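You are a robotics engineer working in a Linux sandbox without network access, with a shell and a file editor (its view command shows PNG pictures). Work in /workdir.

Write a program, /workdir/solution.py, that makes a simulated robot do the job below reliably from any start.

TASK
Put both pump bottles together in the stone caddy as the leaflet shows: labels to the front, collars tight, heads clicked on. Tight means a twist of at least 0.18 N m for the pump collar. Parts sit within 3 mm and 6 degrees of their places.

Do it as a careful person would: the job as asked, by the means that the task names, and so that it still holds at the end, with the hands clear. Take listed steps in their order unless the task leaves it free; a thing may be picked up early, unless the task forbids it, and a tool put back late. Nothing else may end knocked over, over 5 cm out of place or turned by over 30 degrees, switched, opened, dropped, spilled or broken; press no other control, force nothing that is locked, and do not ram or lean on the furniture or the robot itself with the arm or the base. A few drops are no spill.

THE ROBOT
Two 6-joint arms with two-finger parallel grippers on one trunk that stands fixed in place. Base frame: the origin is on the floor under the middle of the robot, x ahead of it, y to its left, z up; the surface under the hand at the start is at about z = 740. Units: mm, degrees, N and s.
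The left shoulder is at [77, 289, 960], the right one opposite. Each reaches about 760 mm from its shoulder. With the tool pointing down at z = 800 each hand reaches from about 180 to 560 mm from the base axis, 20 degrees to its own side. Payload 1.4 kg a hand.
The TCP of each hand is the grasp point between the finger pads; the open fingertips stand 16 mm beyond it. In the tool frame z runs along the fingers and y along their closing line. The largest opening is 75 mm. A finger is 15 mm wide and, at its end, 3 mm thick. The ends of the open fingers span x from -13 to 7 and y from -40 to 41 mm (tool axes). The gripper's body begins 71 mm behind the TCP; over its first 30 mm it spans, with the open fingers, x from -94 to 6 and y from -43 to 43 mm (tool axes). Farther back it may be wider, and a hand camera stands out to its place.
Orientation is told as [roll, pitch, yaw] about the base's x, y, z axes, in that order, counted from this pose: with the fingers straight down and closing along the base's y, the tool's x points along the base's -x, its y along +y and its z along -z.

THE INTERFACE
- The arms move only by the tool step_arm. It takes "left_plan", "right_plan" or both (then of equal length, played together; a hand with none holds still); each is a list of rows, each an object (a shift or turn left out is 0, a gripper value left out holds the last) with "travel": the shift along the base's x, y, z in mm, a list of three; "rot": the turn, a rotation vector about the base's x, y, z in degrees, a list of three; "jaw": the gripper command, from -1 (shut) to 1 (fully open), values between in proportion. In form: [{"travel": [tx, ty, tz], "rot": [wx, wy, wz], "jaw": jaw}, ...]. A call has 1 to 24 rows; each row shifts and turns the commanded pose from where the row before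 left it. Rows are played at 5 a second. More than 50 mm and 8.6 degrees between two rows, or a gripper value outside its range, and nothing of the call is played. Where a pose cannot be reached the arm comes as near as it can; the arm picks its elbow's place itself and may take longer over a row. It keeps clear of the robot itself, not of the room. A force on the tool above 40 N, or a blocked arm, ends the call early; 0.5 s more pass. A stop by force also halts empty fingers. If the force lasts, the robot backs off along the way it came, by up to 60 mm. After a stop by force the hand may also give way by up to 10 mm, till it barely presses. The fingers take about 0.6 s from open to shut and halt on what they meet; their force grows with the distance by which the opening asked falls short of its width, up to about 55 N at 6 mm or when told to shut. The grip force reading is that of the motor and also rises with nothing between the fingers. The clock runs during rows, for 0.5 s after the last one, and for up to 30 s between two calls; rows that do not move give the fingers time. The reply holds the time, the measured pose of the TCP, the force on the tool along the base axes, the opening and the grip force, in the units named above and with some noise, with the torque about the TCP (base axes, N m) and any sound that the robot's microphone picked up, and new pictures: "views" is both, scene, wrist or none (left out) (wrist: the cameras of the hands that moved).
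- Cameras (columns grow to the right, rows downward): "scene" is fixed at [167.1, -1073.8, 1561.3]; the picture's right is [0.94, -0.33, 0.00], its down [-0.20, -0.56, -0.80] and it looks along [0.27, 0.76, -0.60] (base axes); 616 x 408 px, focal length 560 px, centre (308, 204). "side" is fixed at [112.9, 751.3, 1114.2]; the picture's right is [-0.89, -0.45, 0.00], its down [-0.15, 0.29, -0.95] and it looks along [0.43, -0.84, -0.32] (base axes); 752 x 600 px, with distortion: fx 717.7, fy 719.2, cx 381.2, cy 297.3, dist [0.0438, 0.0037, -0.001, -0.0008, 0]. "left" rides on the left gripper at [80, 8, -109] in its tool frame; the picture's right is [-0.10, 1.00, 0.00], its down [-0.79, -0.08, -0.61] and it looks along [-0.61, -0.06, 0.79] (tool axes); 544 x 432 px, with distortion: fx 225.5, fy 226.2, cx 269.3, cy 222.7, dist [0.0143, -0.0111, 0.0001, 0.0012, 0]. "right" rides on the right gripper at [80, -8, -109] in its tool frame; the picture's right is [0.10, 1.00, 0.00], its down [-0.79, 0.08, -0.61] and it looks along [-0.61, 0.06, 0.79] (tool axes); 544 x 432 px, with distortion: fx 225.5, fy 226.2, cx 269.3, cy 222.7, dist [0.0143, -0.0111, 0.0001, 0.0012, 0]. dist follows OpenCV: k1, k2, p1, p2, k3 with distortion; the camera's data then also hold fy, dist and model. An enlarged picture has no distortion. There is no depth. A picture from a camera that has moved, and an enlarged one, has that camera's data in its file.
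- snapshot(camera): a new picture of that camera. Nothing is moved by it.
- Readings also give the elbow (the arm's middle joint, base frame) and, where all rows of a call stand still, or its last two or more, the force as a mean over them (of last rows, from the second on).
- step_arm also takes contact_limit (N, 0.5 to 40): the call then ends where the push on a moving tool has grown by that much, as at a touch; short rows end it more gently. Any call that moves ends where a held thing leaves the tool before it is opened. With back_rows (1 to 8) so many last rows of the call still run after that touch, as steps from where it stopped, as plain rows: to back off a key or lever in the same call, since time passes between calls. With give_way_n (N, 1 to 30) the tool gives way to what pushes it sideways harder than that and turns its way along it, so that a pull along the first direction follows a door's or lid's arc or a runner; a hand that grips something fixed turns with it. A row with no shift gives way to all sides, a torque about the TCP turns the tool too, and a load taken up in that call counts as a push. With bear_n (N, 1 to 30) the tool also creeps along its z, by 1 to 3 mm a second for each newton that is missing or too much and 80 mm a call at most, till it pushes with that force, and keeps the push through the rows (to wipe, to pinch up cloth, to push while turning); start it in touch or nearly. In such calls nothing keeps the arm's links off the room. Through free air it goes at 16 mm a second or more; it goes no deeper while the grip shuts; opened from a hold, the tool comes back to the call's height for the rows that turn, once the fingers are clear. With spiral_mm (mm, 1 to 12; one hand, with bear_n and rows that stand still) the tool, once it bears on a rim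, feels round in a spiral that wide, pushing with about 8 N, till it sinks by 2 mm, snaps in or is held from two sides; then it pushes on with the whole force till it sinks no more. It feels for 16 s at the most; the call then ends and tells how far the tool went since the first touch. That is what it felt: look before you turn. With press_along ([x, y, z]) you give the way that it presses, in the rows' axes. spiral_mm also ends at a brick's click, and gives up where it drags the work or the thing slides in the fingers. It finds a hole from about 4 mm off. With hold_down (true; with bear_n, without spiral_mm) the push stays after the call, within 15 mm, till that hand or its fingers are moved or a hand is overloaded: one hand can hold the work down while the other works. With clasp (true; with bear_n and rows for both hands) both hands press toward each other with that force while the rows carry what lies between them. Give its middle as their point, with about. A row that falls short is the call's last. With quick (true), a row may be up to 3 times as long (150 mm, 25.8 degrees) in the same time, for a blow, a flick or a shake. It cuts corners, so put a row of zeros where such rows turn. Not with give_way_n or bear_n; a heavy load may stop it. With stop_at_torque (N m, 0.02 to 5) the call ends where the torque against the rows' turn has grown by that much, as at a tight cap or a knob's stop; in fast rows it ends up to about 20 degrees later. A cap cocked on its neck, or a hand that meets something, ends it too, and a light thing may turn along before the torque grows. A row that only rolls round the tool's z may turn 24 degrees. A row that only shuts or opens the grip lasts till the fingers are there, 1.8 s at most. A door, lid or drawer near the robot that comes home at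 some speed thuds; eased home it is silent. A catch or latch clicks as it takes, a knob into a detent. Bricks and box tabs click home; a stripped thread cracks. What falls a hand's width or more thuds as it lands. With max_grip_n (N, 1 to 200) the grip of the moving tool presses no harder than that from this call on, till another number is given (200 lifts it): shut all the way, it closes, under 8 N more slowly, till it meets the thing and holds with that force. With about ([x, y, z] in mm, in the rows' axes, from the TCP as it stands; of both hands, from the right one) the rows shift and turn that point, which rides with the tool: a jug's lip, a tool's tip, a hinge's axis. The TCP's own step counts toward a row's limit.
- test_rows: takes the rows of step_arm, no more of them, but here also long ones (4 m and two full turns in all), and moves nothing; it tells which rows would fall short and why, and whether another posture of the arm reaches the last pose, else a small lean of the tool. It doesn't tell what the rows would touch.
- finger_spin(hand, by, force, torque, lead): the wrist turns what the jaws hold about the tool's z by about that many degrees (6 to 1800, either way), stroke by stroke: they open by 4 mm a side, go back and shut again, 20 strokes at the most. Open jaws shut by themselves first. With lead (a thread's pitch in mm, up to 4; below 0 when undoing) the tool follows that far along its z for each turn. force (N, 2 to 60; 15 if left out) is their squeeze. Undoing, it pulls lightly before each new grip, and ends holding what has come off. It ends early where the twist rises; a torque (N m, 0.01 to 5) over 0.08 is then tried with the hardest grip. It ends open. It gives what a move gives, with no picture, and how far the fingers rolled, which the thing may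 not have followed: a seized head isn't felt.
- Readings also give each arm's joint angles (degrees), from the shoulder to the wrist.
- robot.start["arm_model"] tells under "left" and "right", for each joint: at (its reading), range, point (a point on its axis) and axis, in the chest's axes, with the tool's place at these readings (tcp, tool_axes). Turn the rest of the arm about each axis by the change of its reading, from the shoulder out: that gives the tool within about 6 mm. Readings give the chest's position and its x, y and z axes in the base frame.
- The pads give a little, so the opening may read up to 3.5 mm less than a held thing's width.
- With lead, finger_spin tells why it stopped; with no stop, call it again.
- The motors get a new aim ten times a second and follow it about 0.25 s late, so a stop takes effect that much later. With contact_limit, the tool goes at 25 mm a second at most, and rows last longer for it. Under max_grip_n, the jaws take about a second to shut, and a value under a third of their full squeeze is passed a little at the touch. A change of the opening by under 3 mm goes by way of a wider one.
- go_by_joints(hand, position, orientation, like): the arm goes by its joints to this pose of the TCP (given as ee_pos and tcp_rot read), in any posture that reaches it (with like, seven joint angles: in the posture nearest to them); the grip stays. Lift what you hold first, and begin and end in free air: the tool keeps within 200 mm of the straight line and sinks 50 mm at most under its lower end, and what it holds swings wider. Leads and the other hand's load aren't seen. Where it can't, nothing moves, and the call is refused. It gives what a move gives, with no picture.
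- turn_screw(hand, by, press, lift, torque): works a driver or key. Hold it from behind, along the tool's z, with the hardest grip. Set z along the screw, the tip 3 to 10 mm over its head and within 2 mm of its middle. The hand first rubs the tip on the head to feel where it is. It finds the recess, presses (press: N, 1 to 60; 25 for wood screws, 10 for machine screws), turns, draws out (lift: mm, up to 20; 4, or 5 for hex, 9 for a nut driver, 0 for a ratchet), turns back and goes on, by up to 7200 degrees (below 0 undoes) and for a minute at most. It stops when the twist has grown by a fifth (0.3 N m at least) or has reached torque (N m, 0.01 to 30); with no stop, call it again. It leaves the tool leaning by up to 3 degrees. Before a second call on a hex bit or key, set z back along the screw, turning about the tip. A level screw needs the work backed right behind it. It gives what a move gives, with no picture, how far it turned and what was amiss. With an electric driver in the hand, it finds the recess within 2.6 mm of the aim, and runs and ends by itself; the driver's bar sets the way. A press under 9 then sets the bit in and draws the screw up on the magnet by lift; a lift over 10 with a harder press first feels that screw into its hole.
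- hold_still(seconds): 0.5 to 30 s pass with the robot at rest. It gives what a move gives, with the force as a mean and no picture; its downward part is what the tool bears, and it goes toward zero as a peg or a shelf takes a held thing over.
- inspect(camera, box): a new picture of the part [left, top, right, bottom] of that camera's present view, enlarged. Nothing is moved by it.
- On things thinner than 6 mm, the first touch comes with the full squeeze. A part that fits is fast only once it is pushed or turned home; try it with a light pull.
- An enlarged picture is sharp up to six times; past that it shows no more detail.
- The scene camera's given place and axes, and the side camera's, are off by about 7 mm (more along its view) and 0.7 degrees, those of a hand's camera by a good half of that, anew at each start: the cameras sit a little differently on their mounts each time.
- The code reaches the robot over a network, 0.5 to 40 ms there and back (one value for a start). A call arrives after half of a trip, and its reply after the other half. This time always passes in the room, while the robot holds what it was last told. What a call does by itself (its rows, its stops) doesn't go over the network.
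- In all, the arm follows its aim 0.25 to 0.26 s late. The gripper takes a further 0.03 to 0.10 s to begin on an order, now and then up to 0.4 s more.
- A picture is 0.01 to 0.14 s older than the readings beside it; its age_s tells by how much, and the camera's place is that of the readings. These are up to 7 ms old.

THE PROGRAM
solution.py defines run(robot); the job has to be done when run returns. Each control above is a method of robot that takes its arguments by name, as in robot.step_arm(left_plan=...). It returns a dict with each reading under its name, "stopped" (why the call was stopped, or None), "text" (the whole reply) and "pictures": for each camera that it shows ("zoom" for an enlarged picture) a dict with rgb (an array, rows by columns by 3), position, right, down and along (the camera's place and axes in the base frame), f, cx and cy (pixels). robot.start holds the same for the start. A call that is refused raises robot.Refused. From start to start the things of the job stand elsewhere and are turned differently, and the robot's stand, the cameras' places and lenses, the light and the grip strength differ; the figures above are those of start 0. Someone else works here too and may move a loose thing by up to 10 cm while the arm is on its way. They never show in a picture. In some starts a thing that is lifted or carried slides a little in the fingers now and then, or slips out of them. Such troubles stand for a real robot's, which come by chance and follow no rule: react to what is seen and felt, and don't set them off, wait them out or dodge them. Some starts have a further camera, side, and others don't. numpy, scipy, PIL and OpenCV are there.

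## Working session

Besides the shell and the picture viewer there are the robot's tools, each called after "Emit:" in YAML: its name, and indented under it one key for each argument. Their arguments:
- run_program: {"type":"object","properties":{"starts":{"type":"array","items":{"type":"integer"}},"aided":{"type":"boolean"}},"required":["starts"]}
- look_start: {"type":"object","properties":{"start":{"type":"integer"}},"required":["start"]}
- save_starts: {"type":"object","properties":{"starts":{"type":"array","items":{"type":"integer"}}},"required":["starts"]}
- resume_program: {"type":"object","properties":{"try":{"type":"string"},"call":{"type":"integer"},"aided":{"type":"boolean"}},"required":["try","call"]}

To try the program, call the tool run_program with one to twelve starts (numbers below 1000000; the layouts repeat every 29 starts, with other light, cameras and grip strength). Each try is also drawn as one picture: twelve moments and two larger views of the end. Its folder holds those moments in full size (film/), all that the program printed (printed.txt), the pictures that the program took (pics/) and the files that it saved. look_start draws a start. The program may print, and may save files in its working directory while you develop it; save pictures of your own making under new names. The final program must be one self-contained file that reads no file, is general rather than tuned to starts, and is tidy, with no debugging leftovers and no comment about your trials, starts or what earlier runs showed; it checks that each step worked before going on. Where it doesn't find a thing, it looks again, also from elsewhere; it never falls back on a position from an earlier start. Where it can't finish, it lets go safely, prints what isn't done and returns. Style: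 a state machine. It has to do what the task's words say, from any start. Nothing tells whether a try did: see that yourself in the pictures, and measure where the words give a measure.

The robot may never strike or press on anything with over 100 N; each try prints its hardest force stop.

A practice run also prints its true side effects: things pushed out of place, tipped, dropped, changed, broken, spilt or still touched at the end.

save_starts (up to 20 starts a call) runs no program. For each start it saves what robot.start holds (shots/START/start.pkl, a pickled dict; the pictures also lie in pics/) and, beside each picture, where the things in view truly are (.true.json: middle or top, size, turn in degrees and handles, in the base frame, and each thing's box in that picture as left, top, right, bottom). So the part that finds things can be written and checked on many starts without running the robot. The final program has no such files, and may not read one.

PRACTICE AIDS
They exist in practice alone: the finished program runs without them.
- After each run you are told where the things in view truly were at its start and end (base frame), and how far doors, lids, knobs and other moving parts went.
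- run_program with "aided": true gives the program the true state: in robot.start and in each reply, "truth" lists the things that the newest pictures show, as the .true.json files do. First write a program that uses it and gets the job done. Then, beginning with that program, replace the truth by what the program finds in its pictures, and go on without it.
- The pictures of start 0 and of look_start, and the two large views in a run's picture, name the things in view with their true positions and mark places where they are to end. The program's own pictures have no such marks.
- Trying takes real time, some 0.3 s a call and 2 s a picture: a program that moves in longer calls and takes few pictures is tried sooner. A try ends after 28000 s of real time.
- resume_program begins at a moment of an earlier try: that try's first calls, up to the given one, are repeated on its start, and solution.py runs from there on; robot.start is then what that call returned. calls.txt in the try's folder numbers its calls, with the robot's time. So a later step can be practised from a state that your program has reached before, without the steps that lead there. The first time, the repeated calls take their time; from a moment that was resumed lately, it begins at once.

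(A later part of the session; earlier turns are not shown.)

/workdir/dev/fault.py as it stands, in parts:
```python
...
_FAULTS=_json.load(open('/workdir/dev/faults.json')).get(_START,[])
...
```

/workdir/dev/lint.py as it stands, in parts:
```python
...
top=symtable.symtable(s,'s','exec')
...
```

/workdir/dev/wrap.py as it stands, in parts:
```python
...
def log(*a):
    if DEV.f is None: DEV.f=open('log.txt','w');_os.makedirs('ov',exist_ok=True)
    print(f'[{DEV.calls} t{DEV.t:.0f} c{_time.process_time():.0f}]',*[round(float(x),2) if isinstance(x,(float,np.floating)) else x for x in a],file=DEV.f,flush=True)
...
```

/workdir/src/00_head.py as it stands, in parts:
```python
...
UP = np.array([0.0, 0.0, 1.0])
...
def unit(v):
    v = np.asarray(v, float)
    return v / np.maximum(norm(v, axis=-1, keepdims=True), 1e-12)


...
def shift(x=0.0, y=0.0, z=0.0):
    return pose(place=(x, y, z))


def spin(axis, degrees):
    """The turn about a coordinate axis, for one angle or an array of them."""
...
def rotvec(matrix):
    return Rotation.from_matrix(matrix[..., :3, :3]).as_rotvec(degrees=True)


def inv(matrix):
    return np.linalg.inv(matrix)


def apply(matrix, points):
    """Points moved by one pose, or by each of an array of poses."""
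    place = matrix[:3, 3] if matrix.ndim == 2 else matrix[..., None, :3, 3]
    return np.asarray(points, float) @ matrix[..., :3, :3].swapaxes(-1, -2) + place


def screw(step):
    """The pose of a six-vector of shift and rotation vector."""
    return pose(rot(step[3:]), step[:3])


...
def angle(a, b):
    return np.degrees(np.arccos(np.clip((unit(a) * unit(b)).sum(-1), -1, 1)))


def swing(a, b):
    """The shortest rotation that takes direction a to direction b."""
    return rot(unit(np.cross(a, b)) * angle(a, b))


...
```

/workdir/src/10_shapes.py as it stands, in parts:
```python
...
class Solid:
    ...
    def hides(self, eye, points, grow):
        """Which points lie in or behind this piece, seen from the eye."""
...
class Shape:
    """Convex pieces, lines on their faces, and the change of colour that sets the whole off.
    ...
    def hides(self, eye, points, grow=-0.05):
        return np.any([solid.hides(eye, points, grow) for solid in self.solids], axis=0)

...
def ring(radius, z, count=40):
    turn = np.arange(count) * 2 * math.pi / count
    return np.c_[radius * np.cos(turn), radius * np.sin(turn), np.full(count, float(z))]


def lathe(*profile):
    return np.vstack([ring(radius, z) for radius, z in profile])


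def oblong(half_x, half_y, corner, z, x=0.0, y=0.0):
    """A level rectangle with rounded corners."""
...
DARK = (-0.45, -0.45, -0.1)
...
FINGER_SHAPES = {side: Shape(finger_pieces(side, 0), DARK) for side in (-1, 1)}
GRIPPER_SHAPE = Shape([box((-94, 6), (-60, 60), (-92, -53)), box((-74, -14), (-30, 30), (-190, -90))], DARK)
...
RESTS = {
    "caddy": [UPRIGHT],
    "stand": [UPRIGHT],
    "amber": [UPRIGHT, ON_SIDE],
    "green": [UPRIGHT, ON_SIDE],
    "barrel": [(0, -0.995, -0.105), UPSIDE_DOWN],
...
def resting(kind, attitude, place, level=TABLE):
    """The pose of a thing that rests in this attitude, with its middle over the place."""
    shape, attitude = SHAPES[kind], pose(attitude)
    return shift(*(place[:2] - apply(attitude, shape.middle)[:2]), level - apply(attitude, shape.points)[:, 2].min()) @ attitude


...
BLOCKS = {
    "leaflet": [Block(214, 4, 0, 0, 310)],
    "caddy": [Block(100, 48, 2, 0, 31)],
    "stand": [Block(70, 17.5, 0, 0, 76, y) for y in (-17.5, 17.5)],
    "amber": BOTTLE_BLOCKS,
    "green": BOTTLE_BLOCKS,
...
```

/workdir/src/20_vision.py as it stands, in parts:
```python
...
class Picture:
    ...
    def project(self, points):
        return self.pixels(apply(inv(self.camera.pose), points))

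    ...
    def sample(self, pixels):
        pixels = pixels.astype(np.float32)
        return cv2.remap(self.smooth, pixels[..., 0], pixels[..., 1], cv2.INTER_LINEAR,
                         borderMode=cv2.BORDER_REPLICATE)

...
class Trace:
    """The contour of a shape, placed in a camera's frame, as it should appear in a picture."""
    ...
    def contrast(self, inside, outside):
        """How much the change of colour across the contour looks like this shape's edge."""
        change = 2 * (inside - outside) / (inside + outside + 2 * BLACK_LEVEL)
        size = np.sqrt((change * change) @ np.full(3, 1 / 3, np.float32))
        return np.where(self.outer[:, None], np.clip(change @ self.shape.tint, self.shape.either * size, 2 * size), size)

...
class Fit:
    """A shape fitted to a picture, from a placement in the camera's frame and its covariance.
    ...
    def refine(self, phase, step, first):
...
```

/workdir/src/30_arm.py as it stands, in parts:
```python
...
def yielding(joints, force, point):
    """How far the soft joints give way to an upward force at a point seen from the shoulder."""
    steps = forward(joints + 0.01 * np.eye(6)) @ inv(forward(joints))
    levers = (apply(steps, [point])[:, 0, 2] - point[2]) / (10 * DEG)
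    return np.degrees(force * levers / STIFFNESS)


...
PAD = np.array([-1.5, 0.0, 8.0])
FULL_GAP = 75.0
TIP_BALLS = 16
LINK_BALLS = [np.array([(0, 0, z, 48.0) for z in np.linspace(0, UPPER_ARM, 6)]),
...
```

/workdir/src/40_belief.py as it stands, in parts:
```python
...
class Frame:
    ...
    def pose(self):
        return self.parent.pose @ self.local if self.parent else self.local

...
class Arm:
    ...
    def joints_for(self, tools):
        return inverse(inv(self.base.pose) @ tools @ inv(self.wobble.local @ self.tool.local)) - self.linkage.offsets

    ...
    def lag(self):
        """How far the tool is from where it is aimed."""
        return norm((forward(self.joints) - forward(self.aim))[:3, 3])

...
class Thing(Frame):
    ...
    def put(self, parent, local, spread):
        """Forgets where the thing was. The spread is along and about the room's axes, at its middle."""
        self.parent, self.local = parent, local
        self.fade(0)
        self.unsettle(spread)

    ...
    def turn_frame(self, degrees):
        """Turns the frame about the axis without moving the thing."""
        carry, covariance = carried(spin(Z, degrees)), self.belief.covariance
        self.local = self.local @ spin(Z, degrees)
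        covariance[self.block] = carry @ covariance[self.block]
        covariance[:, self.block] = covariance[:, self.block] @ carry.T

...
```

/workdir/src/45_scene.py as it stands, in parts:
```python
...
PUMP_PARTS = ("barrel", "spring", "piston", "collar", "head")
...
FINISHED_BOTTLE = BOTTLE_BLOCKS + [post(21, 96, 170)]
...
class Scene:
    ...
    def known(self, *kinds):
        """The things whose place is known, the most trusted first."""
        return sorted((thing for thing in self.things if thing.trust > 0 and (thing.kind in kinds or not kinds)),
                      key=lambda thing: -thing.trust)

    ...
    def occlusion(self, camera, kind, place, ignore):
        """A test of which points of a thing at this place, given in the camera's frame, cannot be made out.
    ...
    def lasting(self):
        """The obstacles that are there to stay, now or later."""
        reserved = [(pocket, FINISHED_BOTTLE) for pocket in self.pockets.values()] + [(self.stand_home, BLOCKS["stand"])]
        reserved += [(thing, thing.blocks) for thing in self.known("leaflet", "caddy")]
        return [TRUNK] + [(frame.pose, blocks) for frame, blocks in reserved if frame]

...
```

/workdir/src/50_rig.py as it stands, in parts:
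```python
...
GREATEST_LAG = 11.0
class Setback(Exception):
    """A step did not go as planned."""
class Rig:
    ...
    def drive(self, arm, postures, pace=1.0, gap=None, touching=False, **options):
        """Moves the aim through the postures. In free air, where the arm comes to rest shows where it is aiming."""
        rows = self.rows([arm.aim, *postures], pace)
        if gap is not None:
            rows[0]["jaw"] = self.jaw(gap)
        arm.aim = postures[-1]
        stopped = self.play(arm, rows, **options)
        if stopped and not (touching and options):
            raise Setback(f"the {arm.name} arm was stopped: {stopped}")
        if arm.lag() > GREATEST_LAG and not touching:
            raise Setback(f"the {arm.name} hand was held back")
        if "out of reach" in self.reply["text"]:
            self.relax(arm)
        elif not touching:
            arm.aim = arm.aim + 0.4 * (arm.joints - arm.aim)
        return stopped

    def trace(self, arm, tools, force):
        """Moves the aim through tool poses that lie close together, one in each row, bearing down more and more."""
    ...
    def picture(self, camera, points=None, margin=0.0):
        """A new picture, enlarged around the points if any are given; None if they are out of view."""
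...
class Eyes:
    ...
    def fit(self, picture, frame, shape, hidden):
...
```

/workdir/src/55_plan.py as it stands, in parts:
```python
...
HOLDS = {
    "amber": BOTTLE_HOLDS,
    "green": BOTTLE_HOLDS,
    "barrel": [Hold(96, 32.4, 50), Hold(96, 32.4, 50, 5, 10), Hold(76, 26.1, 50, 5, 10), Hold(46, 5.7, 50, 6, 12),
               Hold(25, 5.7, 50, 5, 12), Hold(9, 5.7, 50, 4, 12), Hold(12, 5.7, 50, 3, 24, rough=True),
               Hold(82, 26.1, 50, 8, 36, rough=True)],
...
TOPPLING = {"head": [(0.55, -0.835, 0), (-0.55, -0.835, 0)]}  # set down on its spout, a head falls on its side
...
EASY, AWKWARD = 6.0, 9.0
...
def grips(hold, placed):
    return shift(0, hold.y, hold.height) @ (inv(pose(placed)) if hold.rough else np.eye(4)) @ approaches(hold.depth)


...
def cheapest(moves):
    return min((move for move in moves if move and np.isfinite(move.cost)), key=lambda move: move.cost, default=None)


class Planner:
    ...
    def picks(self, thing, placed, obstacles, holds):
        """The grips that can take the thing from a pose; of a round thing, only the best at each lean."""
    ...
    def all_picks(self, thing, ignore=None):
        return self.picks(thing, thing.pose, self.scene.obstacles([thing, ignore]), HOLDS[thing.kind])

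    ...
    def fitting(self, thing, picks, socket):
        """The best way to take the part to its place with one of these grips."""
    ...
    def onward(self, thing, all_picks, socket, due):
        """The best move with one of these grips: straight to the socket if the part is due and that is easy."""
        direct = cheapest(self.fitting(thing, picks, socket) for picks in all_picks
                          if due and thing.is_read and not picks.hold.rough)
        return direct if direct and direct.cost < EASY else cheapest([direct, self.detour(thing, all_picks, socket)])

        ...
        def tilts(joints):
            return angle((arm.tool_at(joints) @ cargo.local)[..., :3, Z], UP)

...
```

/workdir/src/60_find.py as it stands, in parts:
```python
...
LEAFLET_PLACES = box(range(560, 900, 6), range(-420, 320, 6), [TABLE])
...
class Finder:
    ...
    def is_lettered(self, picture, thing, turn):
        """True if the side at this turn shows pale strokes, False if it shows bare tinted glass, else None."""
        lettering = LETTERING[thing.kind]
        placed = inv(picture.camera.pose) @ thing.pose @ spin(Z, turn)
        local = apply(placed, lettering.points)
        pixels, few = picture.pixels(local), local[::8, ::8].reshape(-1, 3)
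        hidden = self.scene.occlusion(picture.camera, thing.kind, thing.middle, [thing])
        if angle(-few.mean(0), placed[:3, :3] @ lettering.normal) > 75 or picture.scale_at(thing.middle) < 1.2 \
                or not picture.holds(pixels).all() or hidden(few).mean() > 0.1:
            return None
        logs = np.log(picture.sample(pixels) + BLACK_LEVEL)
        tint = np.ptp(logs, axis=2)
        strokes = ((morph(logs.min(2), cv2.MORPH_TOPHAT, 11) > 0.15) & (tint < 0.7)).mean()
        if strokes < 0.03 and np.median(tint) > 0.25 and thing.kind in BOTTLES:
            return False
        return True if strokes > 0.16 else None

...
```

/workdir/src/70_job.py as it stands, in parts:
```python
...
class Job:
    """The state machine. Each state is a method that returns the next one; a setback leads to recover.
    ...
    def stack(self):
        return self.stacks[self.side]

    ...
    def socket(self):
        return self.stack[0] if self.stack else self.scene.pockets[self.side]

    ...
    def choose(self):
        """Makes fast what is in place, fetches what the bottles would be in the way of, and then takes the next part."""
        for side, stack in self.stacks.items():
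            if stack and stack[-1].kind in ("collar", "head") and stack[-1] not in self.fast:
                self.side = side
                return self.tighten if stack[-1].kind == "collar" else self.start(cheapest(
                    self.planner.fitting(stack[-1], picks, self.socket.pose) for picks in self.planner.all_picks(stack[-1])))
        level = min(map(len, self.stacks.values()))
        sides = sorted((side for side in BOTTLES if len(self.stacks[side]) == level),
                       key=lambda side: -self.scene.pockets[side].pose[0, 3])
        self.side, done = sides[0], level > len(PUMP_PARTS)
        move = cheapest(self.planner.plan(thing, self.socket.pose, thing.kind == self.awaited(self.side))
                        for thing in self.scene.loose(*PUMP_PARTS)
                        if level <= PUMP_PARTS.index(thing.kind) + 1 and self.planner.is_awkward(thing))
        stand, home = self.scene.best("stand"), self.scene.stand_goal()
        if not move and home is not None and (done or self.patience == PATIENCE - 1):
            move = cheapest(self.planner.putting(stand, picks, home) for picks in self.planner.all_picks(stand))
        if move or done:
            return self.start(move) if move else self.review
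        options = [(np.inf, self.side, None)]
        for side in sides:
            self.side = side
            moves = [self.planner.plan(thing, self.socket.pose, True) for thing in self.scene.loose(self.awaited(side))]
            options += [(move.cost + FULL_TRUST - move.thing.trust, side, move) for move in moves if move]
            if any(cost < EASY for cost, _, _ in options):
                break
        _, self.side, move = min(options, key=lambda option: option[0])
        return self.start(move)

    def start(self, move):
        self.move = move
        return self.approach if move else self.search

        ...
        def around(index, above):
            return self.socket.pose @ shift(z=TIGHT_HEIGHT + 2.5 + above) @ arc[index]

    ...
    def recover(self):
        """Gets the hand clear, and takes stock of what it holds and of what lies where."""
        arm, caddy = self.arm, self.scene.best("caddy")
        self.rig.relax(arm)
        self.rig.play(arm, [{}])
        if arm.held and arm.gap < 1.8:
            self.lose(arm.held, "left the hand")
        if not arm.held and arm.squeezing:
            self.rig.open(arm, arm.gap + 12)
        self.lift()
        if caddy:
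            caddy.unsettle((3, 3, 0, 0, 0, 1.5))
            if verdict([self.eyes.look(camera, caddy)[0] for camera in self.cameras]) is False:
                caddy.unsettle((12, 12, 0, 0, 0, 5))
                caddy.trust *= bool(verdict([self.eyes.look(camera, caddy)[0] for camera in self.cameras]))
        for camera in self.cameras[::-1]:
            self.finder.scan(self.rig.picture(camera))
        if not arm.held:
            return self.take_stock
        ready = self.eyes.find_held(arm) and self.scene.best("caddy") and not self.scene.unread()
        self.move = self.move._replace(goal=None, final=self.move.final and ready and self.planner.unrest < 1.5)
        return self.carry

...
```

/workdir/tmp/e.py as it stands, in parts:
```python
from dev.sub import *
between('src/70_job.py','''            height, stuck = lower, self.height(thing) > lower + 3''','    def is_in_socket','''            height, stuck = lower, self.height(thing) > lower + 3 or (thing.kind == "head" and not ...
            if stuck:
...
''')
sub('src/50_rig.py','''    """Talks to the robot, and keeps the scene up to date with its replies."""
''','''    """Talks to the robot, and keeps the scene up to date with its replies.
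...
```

```bash
cd /workdir && cat > tmp/s.py <<'EOF'
from dev.sub import *
sub('src/50_rig.py','''        if arm.lag() > GREATEST_LAG and not touching:
''','''        if arm.held and arm.gap < EMPTY_GAP:
            raise Setback(f"the {arm.held.kind} has slipped from the fingers")
        if arm.lag() > GREATEST_LAG and not touching:
''')
sub('src/30_arm.py','FULL_GAP = 75.0\n','FULL_GAP, EMPTY_GAP = 75.0, 1.8\n')
sub('src/70_job.py','arm.gap < 1.8:','arm.gap < EMPTY_GAP:')
EOF
python -m tmp.s; awk 'length>120{print FILENAME":"FNR": "$0}' src/*.py
```

```text
src/10_shapes.py:169:     "caddy": Shape([np.vstack([oblong(100 - bevel, 47.9 - bevel, 2.5, z) for bevel, z in ((0, 0), (0, 30), (1, 31))])], DARK,
src/10_shapes.py:180:     "piston": Shape([lathe((9.67, 0), (9.67, 2.2)), lathe((8.8, 1), (8.8, 9)), lathe((8.8, 7), (9.65, 8.5), (9.65, 9.5)),
src/10_shapes.py:207:     return shift(*(place[:2] - apply(attitude, shape.middle)[:2]), level - apply(attitude, shape.points)[:, 2].min()) @ attitude
src/20_vision.py:132:         return np.where(self.outer[:, None], np.clip(change @ self.shape.tint, self.shape.either * size, 2 * size), size)
src/20_vision.py:151:         across, along = (self.contrast(*(blurred.sample((self.pixels + side * stride * way)[:, None] + shifts) for side in (-1, 1)))
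src/20_vision.py:181:         return max(best, copy.copy(best).refine(best.phase, best.step, 2 * self.shape.detail * self.scale), key=Fit.merit)
src/20_vision.py:209:         self.trace = Trace(self.picture, self.shape, self.placed @ screw(self.step), self.phase, self.hidden, self.count)
src/20_vision.py:224:         _, strays, ways = np.linalg.svd(self.trace.slopes @ warps / math.sqrt(len(self.trace.outer)), full_matrices=False)
src/40_belief.py:185:         return [(GRIPPER_SHAPE, tool)] + [(shape, tool @ shift(y=side * self.gap / 2)) for side, shape in FINGER_SHAPES.items()]
src/45_scene.py:110:         reserved = [(pocket, FINISHED_BOTTLE) for pocket in self.pockets.values()] + [(self.stand_home, BLOCKS["stand"])]
src/50_rig.py:85:         postures += np.linspace(0, yielding(arm.joints, -force, apply(inv(arm.base.pose), arm.held.middle)), len(postures))
src/50_rig.py:186:         fit = self.fit(picture, arm.tool, shape, lambda points, _: GRIPPER_SHAPE.hides(mount[:3, 3], apply(mount, points)))
src/50_rig.py:192:         return self.fit(picture, thing, thing.shape, self.scene.occlusion(picture.camera, thing.kind, thing.middle, [thing]))
src/50_rig.py:279:         """Measures how the held thing sits in the fingers, where it may have slid or swung; False if it is not found."""
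src/55_plan.py:142:         return all(picks.costs.min() > 4 for picks in self.picks(thing, thing.pose, self.scene.lasting(), HOLDS[thing.kind][:1]))
src/55_plan.py:200:         attitudes = [attitude] + [pose(swing(unit(down), -UP)) for down in RESTS[thing.kind] + TOPPLING.get(thing.kind, [])
src/55_plan.py:213:             later = min(((picks.costs + angle(picks.grips[:, :3, Z], -UP) / 5).min() for picks in following), default=50)
src/55_plan.py:214:             best = cheapest([best, move._replace(cost=move.cost + (onward.cost + 1.5 if onward else later + 2 * AWKWARD))])
src/55_plan.py:328:             return np.where(tilts(joints) > tilts(ends).max() + 25, -99, free) if cargo and cargo.kind not in PUMP_PARTS else free
src/60_find.py:116:             if sizes[label] < 45000 and (around & table & ~cover).sum() > 0.15 * around.sum() + 0.35 * (around & ~cover).sum():
src/60_find.py:194:             thing.put(None, resting(guess.kind, spin(Z, rotvec(camera.pose @ placed @ inv(guess.placed))[2]) @ guess.placed,
src/60_find.py:271:             pixels = [wide.project(LEAFLET_PLACES[:, None] + apply(attitude, points)) for points in (inner, outer, face)]
src/70_job.py:204:         """Makes fast what is in place, fetches what the bottles would be in the way of, and then takes the next part."""
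src/70_job.py:209:                     self.planner.fitting(stack[-1], picks, self.socket.pose) for picks in self.planner.all_picks(stack[-1])))
src/70_job.py:476:         self.rig.drive(arm, arm.joints_for(around(np.linspace(at, way_out, 1 + abs(at - way_out)).round().astype(int), 0)))
```

```bash
cd /workdir && cat src/20_vision.py && sed -n 1,150p src/40_belief.py
```

```text
# ---------------------------------------------------------------------------- pictures

PIXEL_CENTRE = 0.5
BLACK_LEVEL = 12.0
CONTOUR_POINTS = 260


def camera_pose(data):
    return pose(Rotation.from_matrix(np.c_[data["right"], data["down"], data["along"]]).as_matrix(), data["position"])


def morph(image, operation, size):
    kernel = cv2.getStructuringElement(cv2.MORPH_ELLIPSE, (max(int(size) | 1, 3),) * 2)
    if image.dtype == bool:
        return cv2.morphologyEx(image.astype(np.uint8), operation, kernel) > 0
    return cv2.morphologyEx(image, operation, kernel)


class Picture:
    """An undistorted picture, with the camera that took it."""

    def __init__(self, camera, data):
        self.camera, self.rgb = camera, np.ascontiguousarray(data["rgb"], np.uint8)
        self.f, self.centre = data["f"], np.array([data["cx"], data["cy"]]) - PIXEL_CENTRE
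        self.size = np.array(self.rgb.shape[1::-1])
        if data.get("dist") is not None:
            given = np.array([[self.f, 0, self.centre[0]], [0, data["fy"], self.centre[1]], [0, 0, 1]])
            ideal = given.copy()
            ideal[1, 1] = self.f
            maps = cv2.initUndistortRectifyMap(given, np.asarray(data["dist"], float), None, ideal,
                                               self.rgb.shape[1::-1], cv2.CV_32FC1)
            self.rgb = cv2.remap(self.rgb, *maps, cv2.INTER_CUBIC, borderMode=cv2.BORDER_REPLICATE)
        self.smooth = cv2.GaussianBlur(self.rgb.astype(np.float32), (0, 0), 0.7)

    def pixels(self, local):
        return self.f * local[..., :2] / np.maximum(local[..., 2:], 1) + self.centre

    def project(self, points):
        return self.pixels(apply(inv(self.camera.pose), points))

    def on_level(self, pixels, z):
        """Where the rays through these pixels meet the level plane at height z."""
        eye = self.camera.pose
        flat = (np.asarray(pixels, float) - self.centre) / self.f
        rays = unit(np.concatenate([flat, np.ones_like(flat[..., :1])], -1)) @ eye[:3, :3].T
        return eye[:3, 3] + rays * (z - eye[2, 3]) / np.minimum(rays[..., 2:], -0.02)

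    def holds(self, pixels, border=3):
        return ((pixels > border) & (pixels < self.size - 1 - border)).all(-1)

    def sample(self, pixels):
        pixels = pixels.astype(np.float32)
        return cv2.remap(self.smooth, pixels[..., 0], pixels[..., 1], cv2.INTER_LINEAR,
                         borderMode=cv2.BORDER_REPLICATE)

    def showing(self, image):
        other = copy.copy(self)
        other.smooth = image
        return other

    def reduced(self, factor):
        other = self.showing(cv2.resize(self.smooth, None, fx=factor, fy=factor, interpolation=cv2.INTER_AREA))
        other.f, other.centre = self.f * factor, (self.centre + PIXEL_CENTRE) * factor - PIXEL_CENTRE
        other.size = np.array(other.smooth.shape[1::-1])
        return other

    def adopt(self, other, mask):
        """A mask of another picture from the same place, as it lies in this one."""
        scale = self.f / other.f
        return cv2.warpAffine(mask.astype(np.uint8), np.c_[scale * np.eye(2), self.centre - scale * other.centre],
                              self.smooth.shape[1::-1]) > 0

    def scale_at(self, point):
        """Pixels per mm."""
        return self.f / max(apply(inv(self.camera.pose), point)[2], 40)

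    def silhouette(self, shape, placed, grow=0.0):
        mask = np.zeros(self.smooth.shape[:2], np.uint8)
        seen = inv(self.camera.pose) @ placed
        for solid in shape.solids:
            local = apply(seen, solid.points)
            if local[:, 2].min() > 5:
                corners = cv2.convexHull((16 * self.pixels(local)).astype(np.int32))
                cv2.fillConvexPoly(mask, corners, 1, shift=4)
                if grow:
                    cv2.polylines(mask, [corners], True, 1, math.ceil(2 * grow * self.f / local[:, 2].mean()), shift=4)
        return mask > 0

    def tones(self, bare):
        """Masks of the colours that stand out from the bare table, and the lightness against it."""
        logs = np.log(self.smooth + BLACK_LEVEL)
        logs -= np.median(logs[bare], axis=0)
        red, blue, light = logs[..., 0] - logs[..., 1], logs[..., 2] - logs[..., 1], logs.mean(2)
        tones = {"warm": (red > 0.11) & (red - blue > 0.2), "green": (red + blue < -0.25) & (red < -0.1),
                 "blue": blue - red > 0.42}
        tones["grey"] = ((blue - red > 0.055) | (light < -0.9)) & ~np.any(list(tones.values()), axis=0)
        return tones, light

    def coils(self, scale):
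        """The same view, near one where wires lie side by side and else near zero; scale is in pixels per mm."""
        shrink = min(1.0, 3.5 / scale)
        grey = cv2.resize(self.smooth.mean(2), None, fx=shrink, fy=shrink, interpolation=cv2.INTER_AREA)
        bright, dark = (morph(grey, way, 2 + 2 * scale * shrink) for way in (cv2.MORPH_CLOSE, cv2.MORPH_OPEN))
        wires = np.clip((bright - dark) / (bright + 3 * BLACK_LEVEL) / 0.15 - 0.4, 0, 1)
        return self.showing(cv2.resize(morph(wires, cv2.MORPH_CLOSE, 5.5 * scale * shrink), self.rgb.shape[1::-1]))


class Trace:
    """The contour of a shape, placed in a camera's frame, as it should appear in a picture."""

    def __init__(self, picture, shape, placed, phase, hidden, count):
        turn = spin(Z, phase)
        points, tangents, outer = shape.contour(inv(placed @ turn)[:3, 3], count)
        points, tangents = apply(turn, points), apply(turn, tangents)
        local = apply(placed, points)
        pixels = picture.pixels(local)
        seen = picture.holds(pixels) & (local[:, 2] > 20)
        seen[seen] = ~hidden(local[seen], outer[seen, None])
        self.share = seen[outer].sum() / max(outer.sum(), 1)
        self.picture, self.shape = picture, shape
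        self.pixels, self.outer, self.radii = pixels[seen], outer[seen], norm(points[seen, :2], axis=1)
        planes = np.cross(tangents[seen] @ placed[:3, :3].T, local[seen])
        planes /= np.maximum(norm(planes[:, :2], axis=1, keepdims=True), 1e-9)
        self.normals = planes[:, :2]
        pull = planes * picture.f / local[seen, 2:] @ placed[:3, :3]
        self.slopes = np.c_[pull, np.cross(points[seen], pull) * DEG]

    def contrast(self, inside, outside):
        """How much the change of colour across the contour looks like this shape's edge."""
        change = 2 * (inside - outside) / (inside + outside + 2 * BLACK_LEVEL)
        size = np.sqrt((change * change) @ np.full(3, 1 / 3, np.float32))
        return np.where(self.outer[:, None], np.clip(change @ self.shape.tint, self.shape.either * size, 2 * size), size)

    def measure(self, reach):
        """The offset along each normal to the most likely edge, and that edge's contrast."""
        steps = np.arange(-math.ceil(reach) - 2, math.ceil(reach) + 3)
        line = self.pixels[:, None] + steps[:, None] * self.normals[:, None]
        along = self.normals[:, None, ::-1] * [1.3, -1.3]
        colours = sum(self.picture.sample(line + side * along) for side in (-1.5, -0.5, 0.5, 1.5)) / 4
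        slope = norm(colours[:, :-2] - colours[:, 2:], axis=2)
        before, here, after = slope[:, :-2], slope[:, 1:-1], slope[:, 2:]
        peak = 0.5 * (before - after) / np.minimum(before - 2 * here + after, -1e-6)
        offsets = steps[2:-2] + np.clip(peak, -0.5, 0.5)
        strength = self.contrast(colours[:, :-4], colours[:, 4:]) * ((here >= before) & (here >= after))
        best = np.argmax(strength / (strength + 0.3) * np.exp(-0.7 * (offsets / reach) ** 2), axis=1)
        index = np.arange(len(best))
        return offsets[index, best], strength[index, best]

    def sweep(self, blurred, shifts, stride):
        """How well the contour matches the blurred picture at each of these shifts."""
        across, along = (self.contrast(*(blurred.sample((self.pixels + side * stride * way)[:, None] + shifts) for side in (-1, 1)))
                         for way in (0.8 * self.normals, self.normals[:, ::-1] * [1.6, -1.6]))
        return np.average(across / (across + along + 0.2), 0, np.where(self.outer, 1, 0.3))


class Fit:
    """A shape fitted to a picture, from a placement in the camera's frame and its covariance.

    step is the change to that placement and information what the picture tells about it. share is
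    the part of the outline that is in view, and match the part of that on which an edge was found.
    """

    def __init__(self, picture, shape, placed, spread, hidden):
        self.picture, self.shape, self.placed, self.spread, self.hidden = picture, shape, placed, spread, hidden
        self.scale = picture.f / max(apply(placed, shape.middle)[2], 40)
        self.noise = math.hypot(0.4, shape.rough * self.scale)
        self.step, self.information, self.match, self.share, self.surprise = np.zeros(6), None, 0.0, 0.0, 0.0
        self.count, self.phase = CONTOUR_POINTS, 0.0
        self.retrace()
        self.count = int(CONTOUR_POINTS * np.clip(0.7 * CONTOUR_POINTS / (len(self.trace.outer) + 1), 1, 4))

    def best(self):
        """The best fit that is reached from the most promising starts; a middling one serves as a start itself."""
        best = self
        for start in self.starts()[:self.shape.tries] if self.retrace() else ():
            best = max(best, copy.copy(self).refine(*start), key=Fit.merit)
            if best.match > 0.88:
                return best
        if best.match < 0.4:
            return best
        return max(best, copy.copy(best).refine(best.phase, best.step, 2 * self.shape.detail * self.scale), key=Fit.merit)

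    def spun(self):
        """The fits that are reached from this one after all turns about the shape's axis."""
        loose = copy.copy(self)
        loose.spread = self.spread + variances((0, 0, 0, 0, 0, 5))
        return [copy.copy(loose).refine(phase, self.step, 3 * self.scale) for phase in range(0, 360, 10)]

    def spout(self):
        """The points of a head's spout that were found less those that were not, as a part of its outline."""
        jutting = self.trace.outer & (self.trace.radii > 19)
        return self.match and (2 * self.found[jutting].sum() - jutting.sum()) / self.trace.outer.sum()

    def merit(self):
        return self.match - 0.005 * self.surprise

    def refine(self, phase, step, first):
        self.phase, self.step = phase, step
        last = max(2.0, 2.5 * self.noise)
        first = max(first, 1.5 * last)
        for reach in [first, first, *np.geomspace(first, last, 2 + int(2.2 * math.log(first / last)))]:
            if not self.retrace():
                self.match = 0.0
                break
            self.improve(reach)
        return self

    def retrace(self):
        self.trace = Trace(self.picture, self.shape, self.placed @ screw(self.step), self.phase, self.hidden, self.count)
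        self.share = self.trace.share
        return self.trace.outer.sum() >= 15

    def starts(self):
        """Slides the contour to its best match, at each phase and at steps along its most doubtful warp.

        Returns for each the phase, the step and how far the points may still be off, the best first.
        """
        middles = self.picture.pixels(np.array([apply(self.placed @ screw(step), self.shape.middle)
                                                for step in 0.1 * np.eye(7, 6)]))
        drift = 10 * (middles[:6] - middles[6]).T
        across = drift @ self.spread @ drift.T
        gain = self.spread @ drift.T @ inv(across)
        warps = (np.eye(6) - gain @ drift) @ np.linalg.cholesky(self.spread)
        _, strays, ways = np.linalg.svd(self.trace.slopes @ warps / math.sqrt(len(self.trace.outer)), full_matrices=False)
        reach, detail = 3.5 * math.sqrt(np.linalg.eigvalsh(across)[1]), self.shape.detail * self.scale
        stride = max(1.5, min(max(norm(strays), 3 * self.noise), detail), reach / 28)
        steps = np.arange(-math.ceil(reach / stride), math.ceil(reach / stride) + 1) * stride
        shifts = np.stack(np.meshgrid(steps, steps), -1).reshape(-1, 2)
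        odds = (shifts @ inv(across) * shifts).sum(1)
        blurred = self.picture.showing(cv2.GaussianBlur(self.picture.smooth, (0, 0), 0.35 * stride))
        extent = min(int(4 * strays[0] / stride), 3)
        options = []
        for phase, warp in itertools.product(self.shape.phases, np.arange(-extent, extent + 1) * 3 / (extent + 0.7)):
            self.phase, self.step = phase, warp * warps @ ways[0]
            near = odds + warp ** 2 < 13
            if self.retrace():
                values = self.trace.sweep(blurred, shifts[near], stride) * (1 - 0.006 * (odds[near] + warp ** 2))
                options.append((values.max(), phase, self.step + gain @ shifts[near][values.argmax()]))
        off = min(max(2 * stride, 2.5 * norm(strays[1:]), 0.6 * detail), 3 * detail, 40)
        return [(phase, step, off) for _, phase, step in sorted(options, key=lambda option: -option[0])]

    def improve(self, reach):
        """A robust Gauss-Newton step; the seventh unknown is how much the outline seems swollen."""
        trace = self.trace
        offsets, strength = trace.measure(reach)
        slopes = np.c_[trace.slopes, trace.outer]
        prior = np.zeros((7, 7))
        prior[:6, :6], prior[6, 6] = inv(self.spread), (0.5 * self.noise) ** -2
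        trust = strength / (strength + 0.08) * np.where(trace.outer, 1, 0.4)
        trust *= self.shape.worth / math.sqrt(CONTOUR_POINTS * self.count) / max(self.noise, 0.25 * reach) ** 2
        change = np.zeros(7)
        for width in (0.9, 0.6, 0.5):
            weights = trust / (1 + ((offsets - slopes @ change) / (width * reach)) ** 2) ** 2
            normal = slopes.T @ (slopes * weights[:, None])
            change = np.linalg.solve(normal + prior, slopes.T @ (weights * offsets) - prior[:, :6] @ self.step)
        self.step = self.step + change[:6]
        self.information = normal[:6, :6] - np.outer(normal[6, :6], normal[6, :6]) / (normal[6, 6] + prior[6, 6])
        self.found = (abs(offsets - slopes @ change) < 2 * self.noise) & (strength > 0.05)
        self.match = self.found[trace.outer].mean()
        self.surprise = self.step @ prior[:6, :6] @ self.step


# ---------------------------------------------------------------------------- belief

WOBBLE = np.array([0.8, 0.8, 0.8, 0.25, 0.25, 0.25])
WOBBLE_RANGE = 50.0


def variances(spread):
    return np.diag(np.square(np.asarray(spread, float)))


class Belief:
    """An error-state Kalman filter over a tree of frames."""

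    def __init__(self):
        self.frames, self.covariance = [], np.zeros((0, 0))

    def enrol(self, frame, spread):
        first = len(self.covariance)
        self.frames.append(frame)
        self.covariance = np.pad(self.covariance, (0, 6))
        self.covariance[first:, first:] = variances(spread)
        return slice(first, first + 6)

    def between(self, origin, frame):
        """The pose of a frame seen from another (None is the room), and its slopes by the state."""
        if origin is None:
            return frame.pose, frame.slopes()
        placed = inv(origin.pose) @ frame.pose
        return placed, frame.slopes() - carried(placed) @ origin.slopes()

    def spread(self, origin, frame):
        slopes = self.between(origin, frame)[1]
        return slopes @ self.covariance @ slopes.T

    def absorb(self, origin, frame, step, information, floor):
        """Takes in a best estimate of the pose between two frames, made with a prior widened by the floor."""
        placed, slopes = self.between(origin, frame)
        shared = self.covariance @ slopes.T
        spread = slopes @ shared
        loose = inv(spread + floor)
        aim = placed @ screw(spread @ loose @ step)
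        for _ in range(3):
            change = shared @ loose @ step
            for other in self.frames:
                other.nudge(change[other.block])
            step = unscrew(inv(frame.pose) @ origin.pose @ aim)
        self.covariance -= shared @ information @ inv(np.eye(6) + (spread + floor) @ information) @ shared.T
        self.covariance = (self.covariance + self.covariance.T) / 2

    def expect(self, origin, frame, placed, spread, pivot=np.eye(4)):
        """Takes in that a frame must have about this pose in another, with a spread at the pivot in it."""
        floor = 1e-4 * np.eye(6)
        information = carried(pivot).T @ inv(variances(spread)) @ carried(pivot)
        miss = unscrew(inv(frame.pose) @ origin.pose @ placed)
        step = np.linalg.solve(information + inv(self.spread(origin, frame) + floor), information @ miss)
        self.absorb(origin, frame, step, information, floor)


class Frame:
    """A pose in a parent frame (None is the room) that is known within some spread."""

    def __init__(self, belief, parent, local, spread):
        self.belief, self.parent, self.local = belief, parent, local
        self.block = belief.enrol(self, spread)

    @property
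    def pose(self):
        return self.parent.pose @ self.local if self.parent else self.local

    def own_slopes(self):
        return np.eye(6)

    def slopes(self):
        """The step of this frame, in its own axes, per unit of each state."""
        slopes = np.zeros((6, len(self.belief.covariance)))
        slopes[:, self.block] = self.own_slopes()
        return slopes + carried(self.local) @ self.parent.slopes() if self.parent else slopes

    def nudge(self, step):
        self.local = self.local @ screw(step)

    def loosen(self, spread, axes=None):
        """Adds doubt, in the frame's own axes or along and about those of the given pose."""
        carry = np.eye(6) if axes is None else carried(inv(axes) @ self.pose)
        self.belief.covariance[self.block, self.block] += carry @ variances(spread) @ carry.T

    def fade(self, keep):
        self.belief.covariance[self.block] *= keep
        self.belief.covariance[:, self.block] *= keep

    def attach(self, parent):
        """From now on the frame rides on this parent, from where it is."""
        self.local, slopes = self.belief.between(parent, self)
        self.parent = parent
        covariance = self.belief.covariance
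        covariance[self.block] = slopes @ covariance
        covariance[:, self.block] = covariance @ slopes.T

    def rides_on(self, other):
        return self is other or bool(self.parent and self.parent.rides_on(other))


class Linkage(Frame):
    """The chain of joints from shoulder to tool; its states are the errors of the joint readings."""

    def __init__(self, belief, parent, joints):
        self.joints, self.offsets = joints, np.zeros(6)
        super().__init__(belief, parent, forward(joints), (0.8, 0.8, 1.2, 2.2, 2.2, 2.2))

    def own_slopes(self):
        steps = inv(self.local) @ forward(self.joints + self.offsets + 0.1 * np.eye(6))
        return 10 * np.c_[steps[:, :3, 3], rotvec(steps)].T

    def nudge(self, step):
        self.offsets = self.offsets + step
        self.bend(self.joints)

    def bend(self, joints):
        self.joints, self.local = joints, forward(joints + self.offsets)


class Camera(Frame):
    def __init__(self, belief, parent, local, spread, name, data):
        super().__init__(belief, parent, local, spread)
        self.name, self.f, self.centre = name, data["f"], np.array([data["cx"], data["cy"]])
        self.size = np.array(np.shape(data["rgb"])[1::-1])


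class Arm:
    """An arm as its motors read it, and where its tool and its camera are believed to be."""

    def __init__(self, belief, name, start):
        self.name, self.gap, self.held, self.squeezing = name, start[name + "_finger_gap"], None, False
        self.shoulder = shift(*SHOULDER[name])
        self.rest = np.array([10.0 * SIDE[name], -20, 115, 75, 0, 0])
        read, picture = self.reading(start), start["pictures"][name]
        self.mount = inv(read) @ camera_pose(picture)
        self.base = Frame(belief, None, self.shoulder, (6, 6, 6, 0.8, 0.8, 0.8))
        self.linkage = Linkage(belief, self.base, inverse(inv(self.shoulder) @ read))
        self.wobble = Frame(belief, self.linkage, np.eye(4), WOBBLE)
        self.tool = Frame(belief, self.wobble, np.eye(4), (2, 2, 2, 0.6, 0.6, 0.6))
        self.camera = Camera(belief, self.tool, self.mount, (3.5, 3.5, 4.5, 0.35, 0.35, 0.35), name, picture)
        self.aim = self.joints

    @property
    def joints(self):
        return self.linkage.joints

    def reading(self, reply):
        turn = Rotation.from_euler("xyz", reply[self.name + "_tcp_rot"], degrees=True).as_matrix()
```

```bash
cd /workdir && grep -n "rides_on" src/*.py dev/*.py | cut -c1-120; cat > tmp/s.py <<'EOF'
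from dev.sub import *
sub('src/10_shapes.py',
'''    "caddy": Shape([np.vstack([oblong(100 - bevel, 47.9 - bevel, 2.5, z) for bevel, z in ((0, 0), (0, 30), (1, 31))])], DARK,
                   [oblong(''','''    "caddy": Shape([np.vstack([oblong(100 - bevel, 47.9 - bevel, 2.5, z) for bevel, z in ((0, 0), (0, 30), (1, 31))])],
                   DARK, [oblong(''',
'''lathe((8.8, 1), (8.8, 9)), lathe((8.8, 7), (9.65, 8.5), (9.65, 9.5)),
                     lathe((5.6, 8.5), (5.6, 47), (4.7, 48))], (-0.7, 0, 0.7), [ring(3, 48)]),''',
'''lathe((8.8, 1), (8.8, 9)),
                     lathe((8.8, 7), (9.65, 8.5), (9.65, 9.5)), lathe((5.6, 8.5), (5.6, 47), (4.7, 48))],
                    (-0.7, 0, 0.7), [ring(3, 48)]),''',
'''    return shift(*(place[:2] - apply(attitude, shape.middle)[:2]), level - apply(attitude, shape.points)[:, 2].min()) @ attitude
''','''    lowest = apply(attitude, shape.points)[:, 2].min()
    return shift(*(place[:2] - apply(attitude, shape.middle)[:2]), level - lowest) @ attitude
''')
sub('src/20_vision.py',
'''        return np.where(self.outer[:, None], np.clip(change @ self.shape.tint, self.shape.either * size, 2 * size), size)
''','''        tinted = np.clip(change @ self.shape.tint, self.shape.either * size, 2 * size)
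        return np.where(self.outer[:, None], tinted, size)
''',
'''        across, along = (self.contrast(*(blurred.sample((self.pixels + side * stride * way)[:, None] + shifts) for side in (-1, 1)))
                         for way in (0.8 * self.normals, self.normals[:, ::-1] * [1.6, -1.6]))
''','''        def colours(way):
            return blurred.sample((self.pixels + stride * way)[:, None] + shifts)

        across, along = (self.contrast(colours(-way), colours(way))
                         for way in (0.8 * self.normals, self.normals[:, ::-1] * [1.6, -1.6]))
''',
'''        return max(best, copy.copy(best).refine(best.phase, best.step, 2 * self.shape.detail * self.scale), key=Fit.merit)
''','''        again = copy.copy(best).refine(best.phase, best.step, 2 * self.shape.detail * self.scale)
        return max(best, again, key=Fit.merit)
''',
'''        self.trace = Trace(self.picture, self.shape, self.placed @ screw(self.step), self.phase, self.hidden, self.count)
''','''        placed = self.placed @ screw(self.step)
        self.trace = Trace(self.picture, self.shape, placed, self.phase, self.hidden, self.count)
''',
'''        _, strays, ways = np.linalg.svd(self.trace.slopes @ warps / math.sqrt(len(self.trace.outer)), full_matrices=False)
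''','''        effects = self.trace.slopes @ warps / math.sqrt(len(self.trace.outer))
        _, strays, ways = np.linalg.svd(effects, full_matrices=False)
''')
sub('src/40_belief.py',
'''        return [(GRIPPER_SHAPE, tool)] + [(shape, tool @ shift(y=side * self.gap / 2)) for side, shape in FINGER_SHAPES.items()]
''','''        fingers = [(shape, tool @ shift(y=side * self.gap / 2)) for side, shape in FINGER_SHAPES.items()]
        return [(GRIPPER_SHAPE, tool), *fingers]
''','''
    def rides_on(self, other):
        return self is other or bool(self.parent and self.parent.rides_on(other))
''','')
sub('src/45_scene.py',
'''        reserved = [(pocket, FINISHED_BOTTLE) for pocket in self.pockets.values()] + [(self.stand_home, BLOCKS["stand"])]
        reserved += [(thing, thing.blocks) for thing in self.known("leaflet", "caddy")]
''','''        reserved = [(pocket, FINISHED_BOTTLE) for pocket in self.pockets.values()]
        reserved += [(thing, thing.blocks) for thing in self.known("leaflet", "caddy")]
        reserved.append((self.stand_home, BLOCKS["stand"]))
''')
sub('src/50_rig.py',
'''        postures += np.linspace(0, yielding(arm.joints, -force, apply(inv(arm.base.pose), arm.held.middle)), len(postures))
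''','''        give = yielding(arm.joints, -force, apply(inv(arm.base.pose), arm.held.middle))
        postures += np.linspace(0, give, len(postures))
''',
'''        fit = self.fit(picture, arm.tool, shape, lambda points, _: GRIPPER_SHAPE.hides(mount[:3, 3], apply(mount, points)))
''','''        fit = self.fit(picture, arm.tool, shape,
                       lambda points, _: GRIPPER_SHAPE.hides(mount[:3, 3], apply(mount, points)))
''',
'''        return self.fit(picture, thing, thing.shape, self.scene.occlusion(picture.camera, thing.kind, thing.middle, [thing]))
''','''        hidden = self.scene.occlusion(picture.camera, thing.kind, thing.middle, [thing])
        return self.fit(picture, thing, thing.shape, hidden)
''',
'where it may have slid or swung; False if it is not found."""','where it may have slid or swung; False if it is gone."""')
sub('src/55_plan.py',
'''        return all(picks.costs.min() > 4 for picks in self.picks(thing, thing.pose, self.scene.lasting(), HOLDS[thing.kind][:1]))
''','''        usual = self.picks(thing, thing.pose, self.scene.lasting(), HOLDS[thing.kind][:1])
        return all(picks.costs.min() > 4 for picks in usual)
''',
'''        attitudes = [attitude] + [pose(swing(unit(down), -UP)) for down in RESTS[thing.kind] + TOPPLING.get(thing.kind, [])
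                                  if down[Z] < present[Z]]
''','''        downs = RESTS[thing.kind] + TOPPLING.get(thing.kind, [])
        attitudes = [attitude] + [pose(swing(unit(down), -UP)) for down in downs if down[Z] < present[Z]]
''',
'''            later = min(((picks.costs + angle(picks.grips[:, :3, Z], -UP) / 5).min() for picks in following), default=50)
            best = cheapest([best, move._replace(cost=move.cost + (onward.cost + 1.5 if onward else later + 2 * AWKWARD))])
''','''            regrips = [(picks.costs + angle(picks.grips[:, :3, Z], -UP) / 5).min() for picks in following]
            rest = onward.cost + 1.5 if onward else min(regrips, default=50) + 2 * AWKWARD
            best = cheapest([best, move._replace(cost=move.cost + rest)])
''',
'''            return np.where(tilts(joints) > tilts(ends).max() + 25, -99, free) if cargo and cargo.kind not in PUMP_PARTS else free
''','''            if cargo and cargo.kind not in PUMP_PARTS:
                free[tilts(joints) > tilts(ends).max() + 25] = -np.inf
            return free
''')
sub('src/60_find.py',
'''            if sizes[label] < 45000 and (around & table & ~cover).sum() > 0.15 * around.sum() + 0.35 * (around & ~cover).sum():
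''','''            shown = around & ~cover
            if sizes[label] < 45000 and (shown & table).sum() > 0.15 * around.sum() + 0.35 * shown.sum():
''',
'''            thing.put(None, resting(guess.kind, spin(Z, rotvec(camera.pose @ placed @ inv(guess.placed))[2]) @ guess.placed,
                                    middle), (40, 40, 0.3, 0.3, 0.3, 8))
''','''            attitude = spin(Z, rotvec(camera.pose @ placed @ inv(guess.placed))[2]) @ guess.placed
            thing.put(None, resting(guess.kind, attitude, middle), (40, 40, 0.3, 0.3, 0.3, 8))
''',
'''            pixels = [wide.project(LEAFLET_PLACES[:, None] + apply(attitude, points)) for points in (inner, outer, face)]
''','''            pixels = [wide.project(LEAFLET_PLACES[:, None] + apply(attitude, each)) for each in (inner, outer, face)]
''')
sub('src/70_job.py',
'''fetches what the bottles would be in the way of, and then takes the next part."""''','''fetches what the bottles would be in the way of, then takes the next part."""''',
'''                self.side = side
                return self.tighten if stack[-1].kind == "collar" else self.start(cheapest(
                    self.planner.fitting(stack[-1], picks, self.socket.pose) for picks in self.planner.all_picks(stack[-1])))
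''','''                self.side, top = side, stack[-1]
                return self.tighten if top.kind == "collar" else self.start(cheapest(
                    self.planner.fitting(top, picks, self.socket.pose) for picks in self.planner.all_picks(top)))
''',
'''        self.rig.drive(arm, arm.joints_for(around(np.linspace(at, way_out, 1 + abs(at - way_out)).round().astype(int), 0)))
''','''        way_back = np.linspace(at, way_out, 1 + abs(at - way_out)).round().astype(int)
        self.rig.drive(arm, arm.joints_for(around(way_back, 0)))
''')
EOF
python -m tmp.s; cat >> dev/fault.py <<'EOF'
_choose=Job.choose
def _fchoose(self):
    for f in list(_FAULTS):
        if f[0].startswith('turn'):
            self.scene.best(f[0][4:]).turn_frame(f[1]);_FAULTS.remove(f);log('FAULT',f)
    return _choose(self)
_fchoose.__name__='choose';Job.choose=_fchoose
EOF
cat > dev/faults.json <<'EOF'
{"1010":[["turnamber",90],["spring",0.4]],
"1011":[["turngreen",180],["piston",0.3]],
"1012":[["turnamber",270],["collar",0.4]],
"1002":[["amber",0.7],["collar",0.4]],
"1004":[["barrel",0.5],["head",0.7]],
"1005":[["barrel",0.8],["collar",0.7]]}
EOF
python dev/build.py; python dev/lint.py | grep -v "unused local"; export OMP_NUM_THREADS=1; python -m tmp.t6 0 1 2>&1 | tail -5 | cut -c1-250;  dev/B dev/fault.py
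```

```text
src/40_belief.py:99:    def rides_on(self, other):
src/40_belief.py:100:        return self is other or bool(self.parent and self.parent.rides_on(other))
2602 lines
unused globals {'run'}
attrs never stored ['as_rotvec', 'equations', 'as_matrix', '_replace', 'from_matrix', 'neighbors', 'Refused', 'simplices', 'from_euler', 'step_arm', 'go_by_joints', 'nsimplex', 'snapshot', 'inspect', 'as_euler']
attrs never loaded []
lines 2602 >120: 0 >130: 0 max 120
    f=Fake(n);sc=Scene(f.start);rig=Rig(f,sc);ey=Eyes(rig,sc);fi=Finder(ey);t0=time.process_time();s=''
  File "/workdir/dev/fake.py", line 7, in __init__
    s.dir=f'/workdir/runs/021_start{n}/';d=pickle.load(open(s.dir+'views.pkl','rb'));s.start,s.views,s.truth=d['start'],d['views'],d['truth'];s.n=0
                                                       ~~~~^^^^^^^^^^^^^^^^^^^^^^^^
FileNotFoundError: [Errno 2] No such file or directory: '/workdir/runs/021_start0/views.pkl'
2743 lines
```

```bash
cd /workdir && export OMP_NUM_THREADS=1; ls -d runs/021_* | head -3; python -m tmp.t6 $(ls -d runs/021_* | head -2 | sed 's/.*start//') 2>&1 | tail -5 | cut -c1-250; df -h /workdir | tail -1; du -sh runs
```

```text
runs/021_start30
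runs/021_start31
runs/021_start33
30  14/16 14/15 15/15 15/4 15/4 15/3 27s maxerr 6.6 {} leaflet[902. -90.]y-104t3 stand[ 623. -413.]y90t3
31  12/12 11/11 14/16 15/7 15/6 15/4 28s maxerr 7.6 {} leaflet[875. -99.]y-82t3
12
/dev/vda        252G   17G   65G  21% /
16G	runs
```

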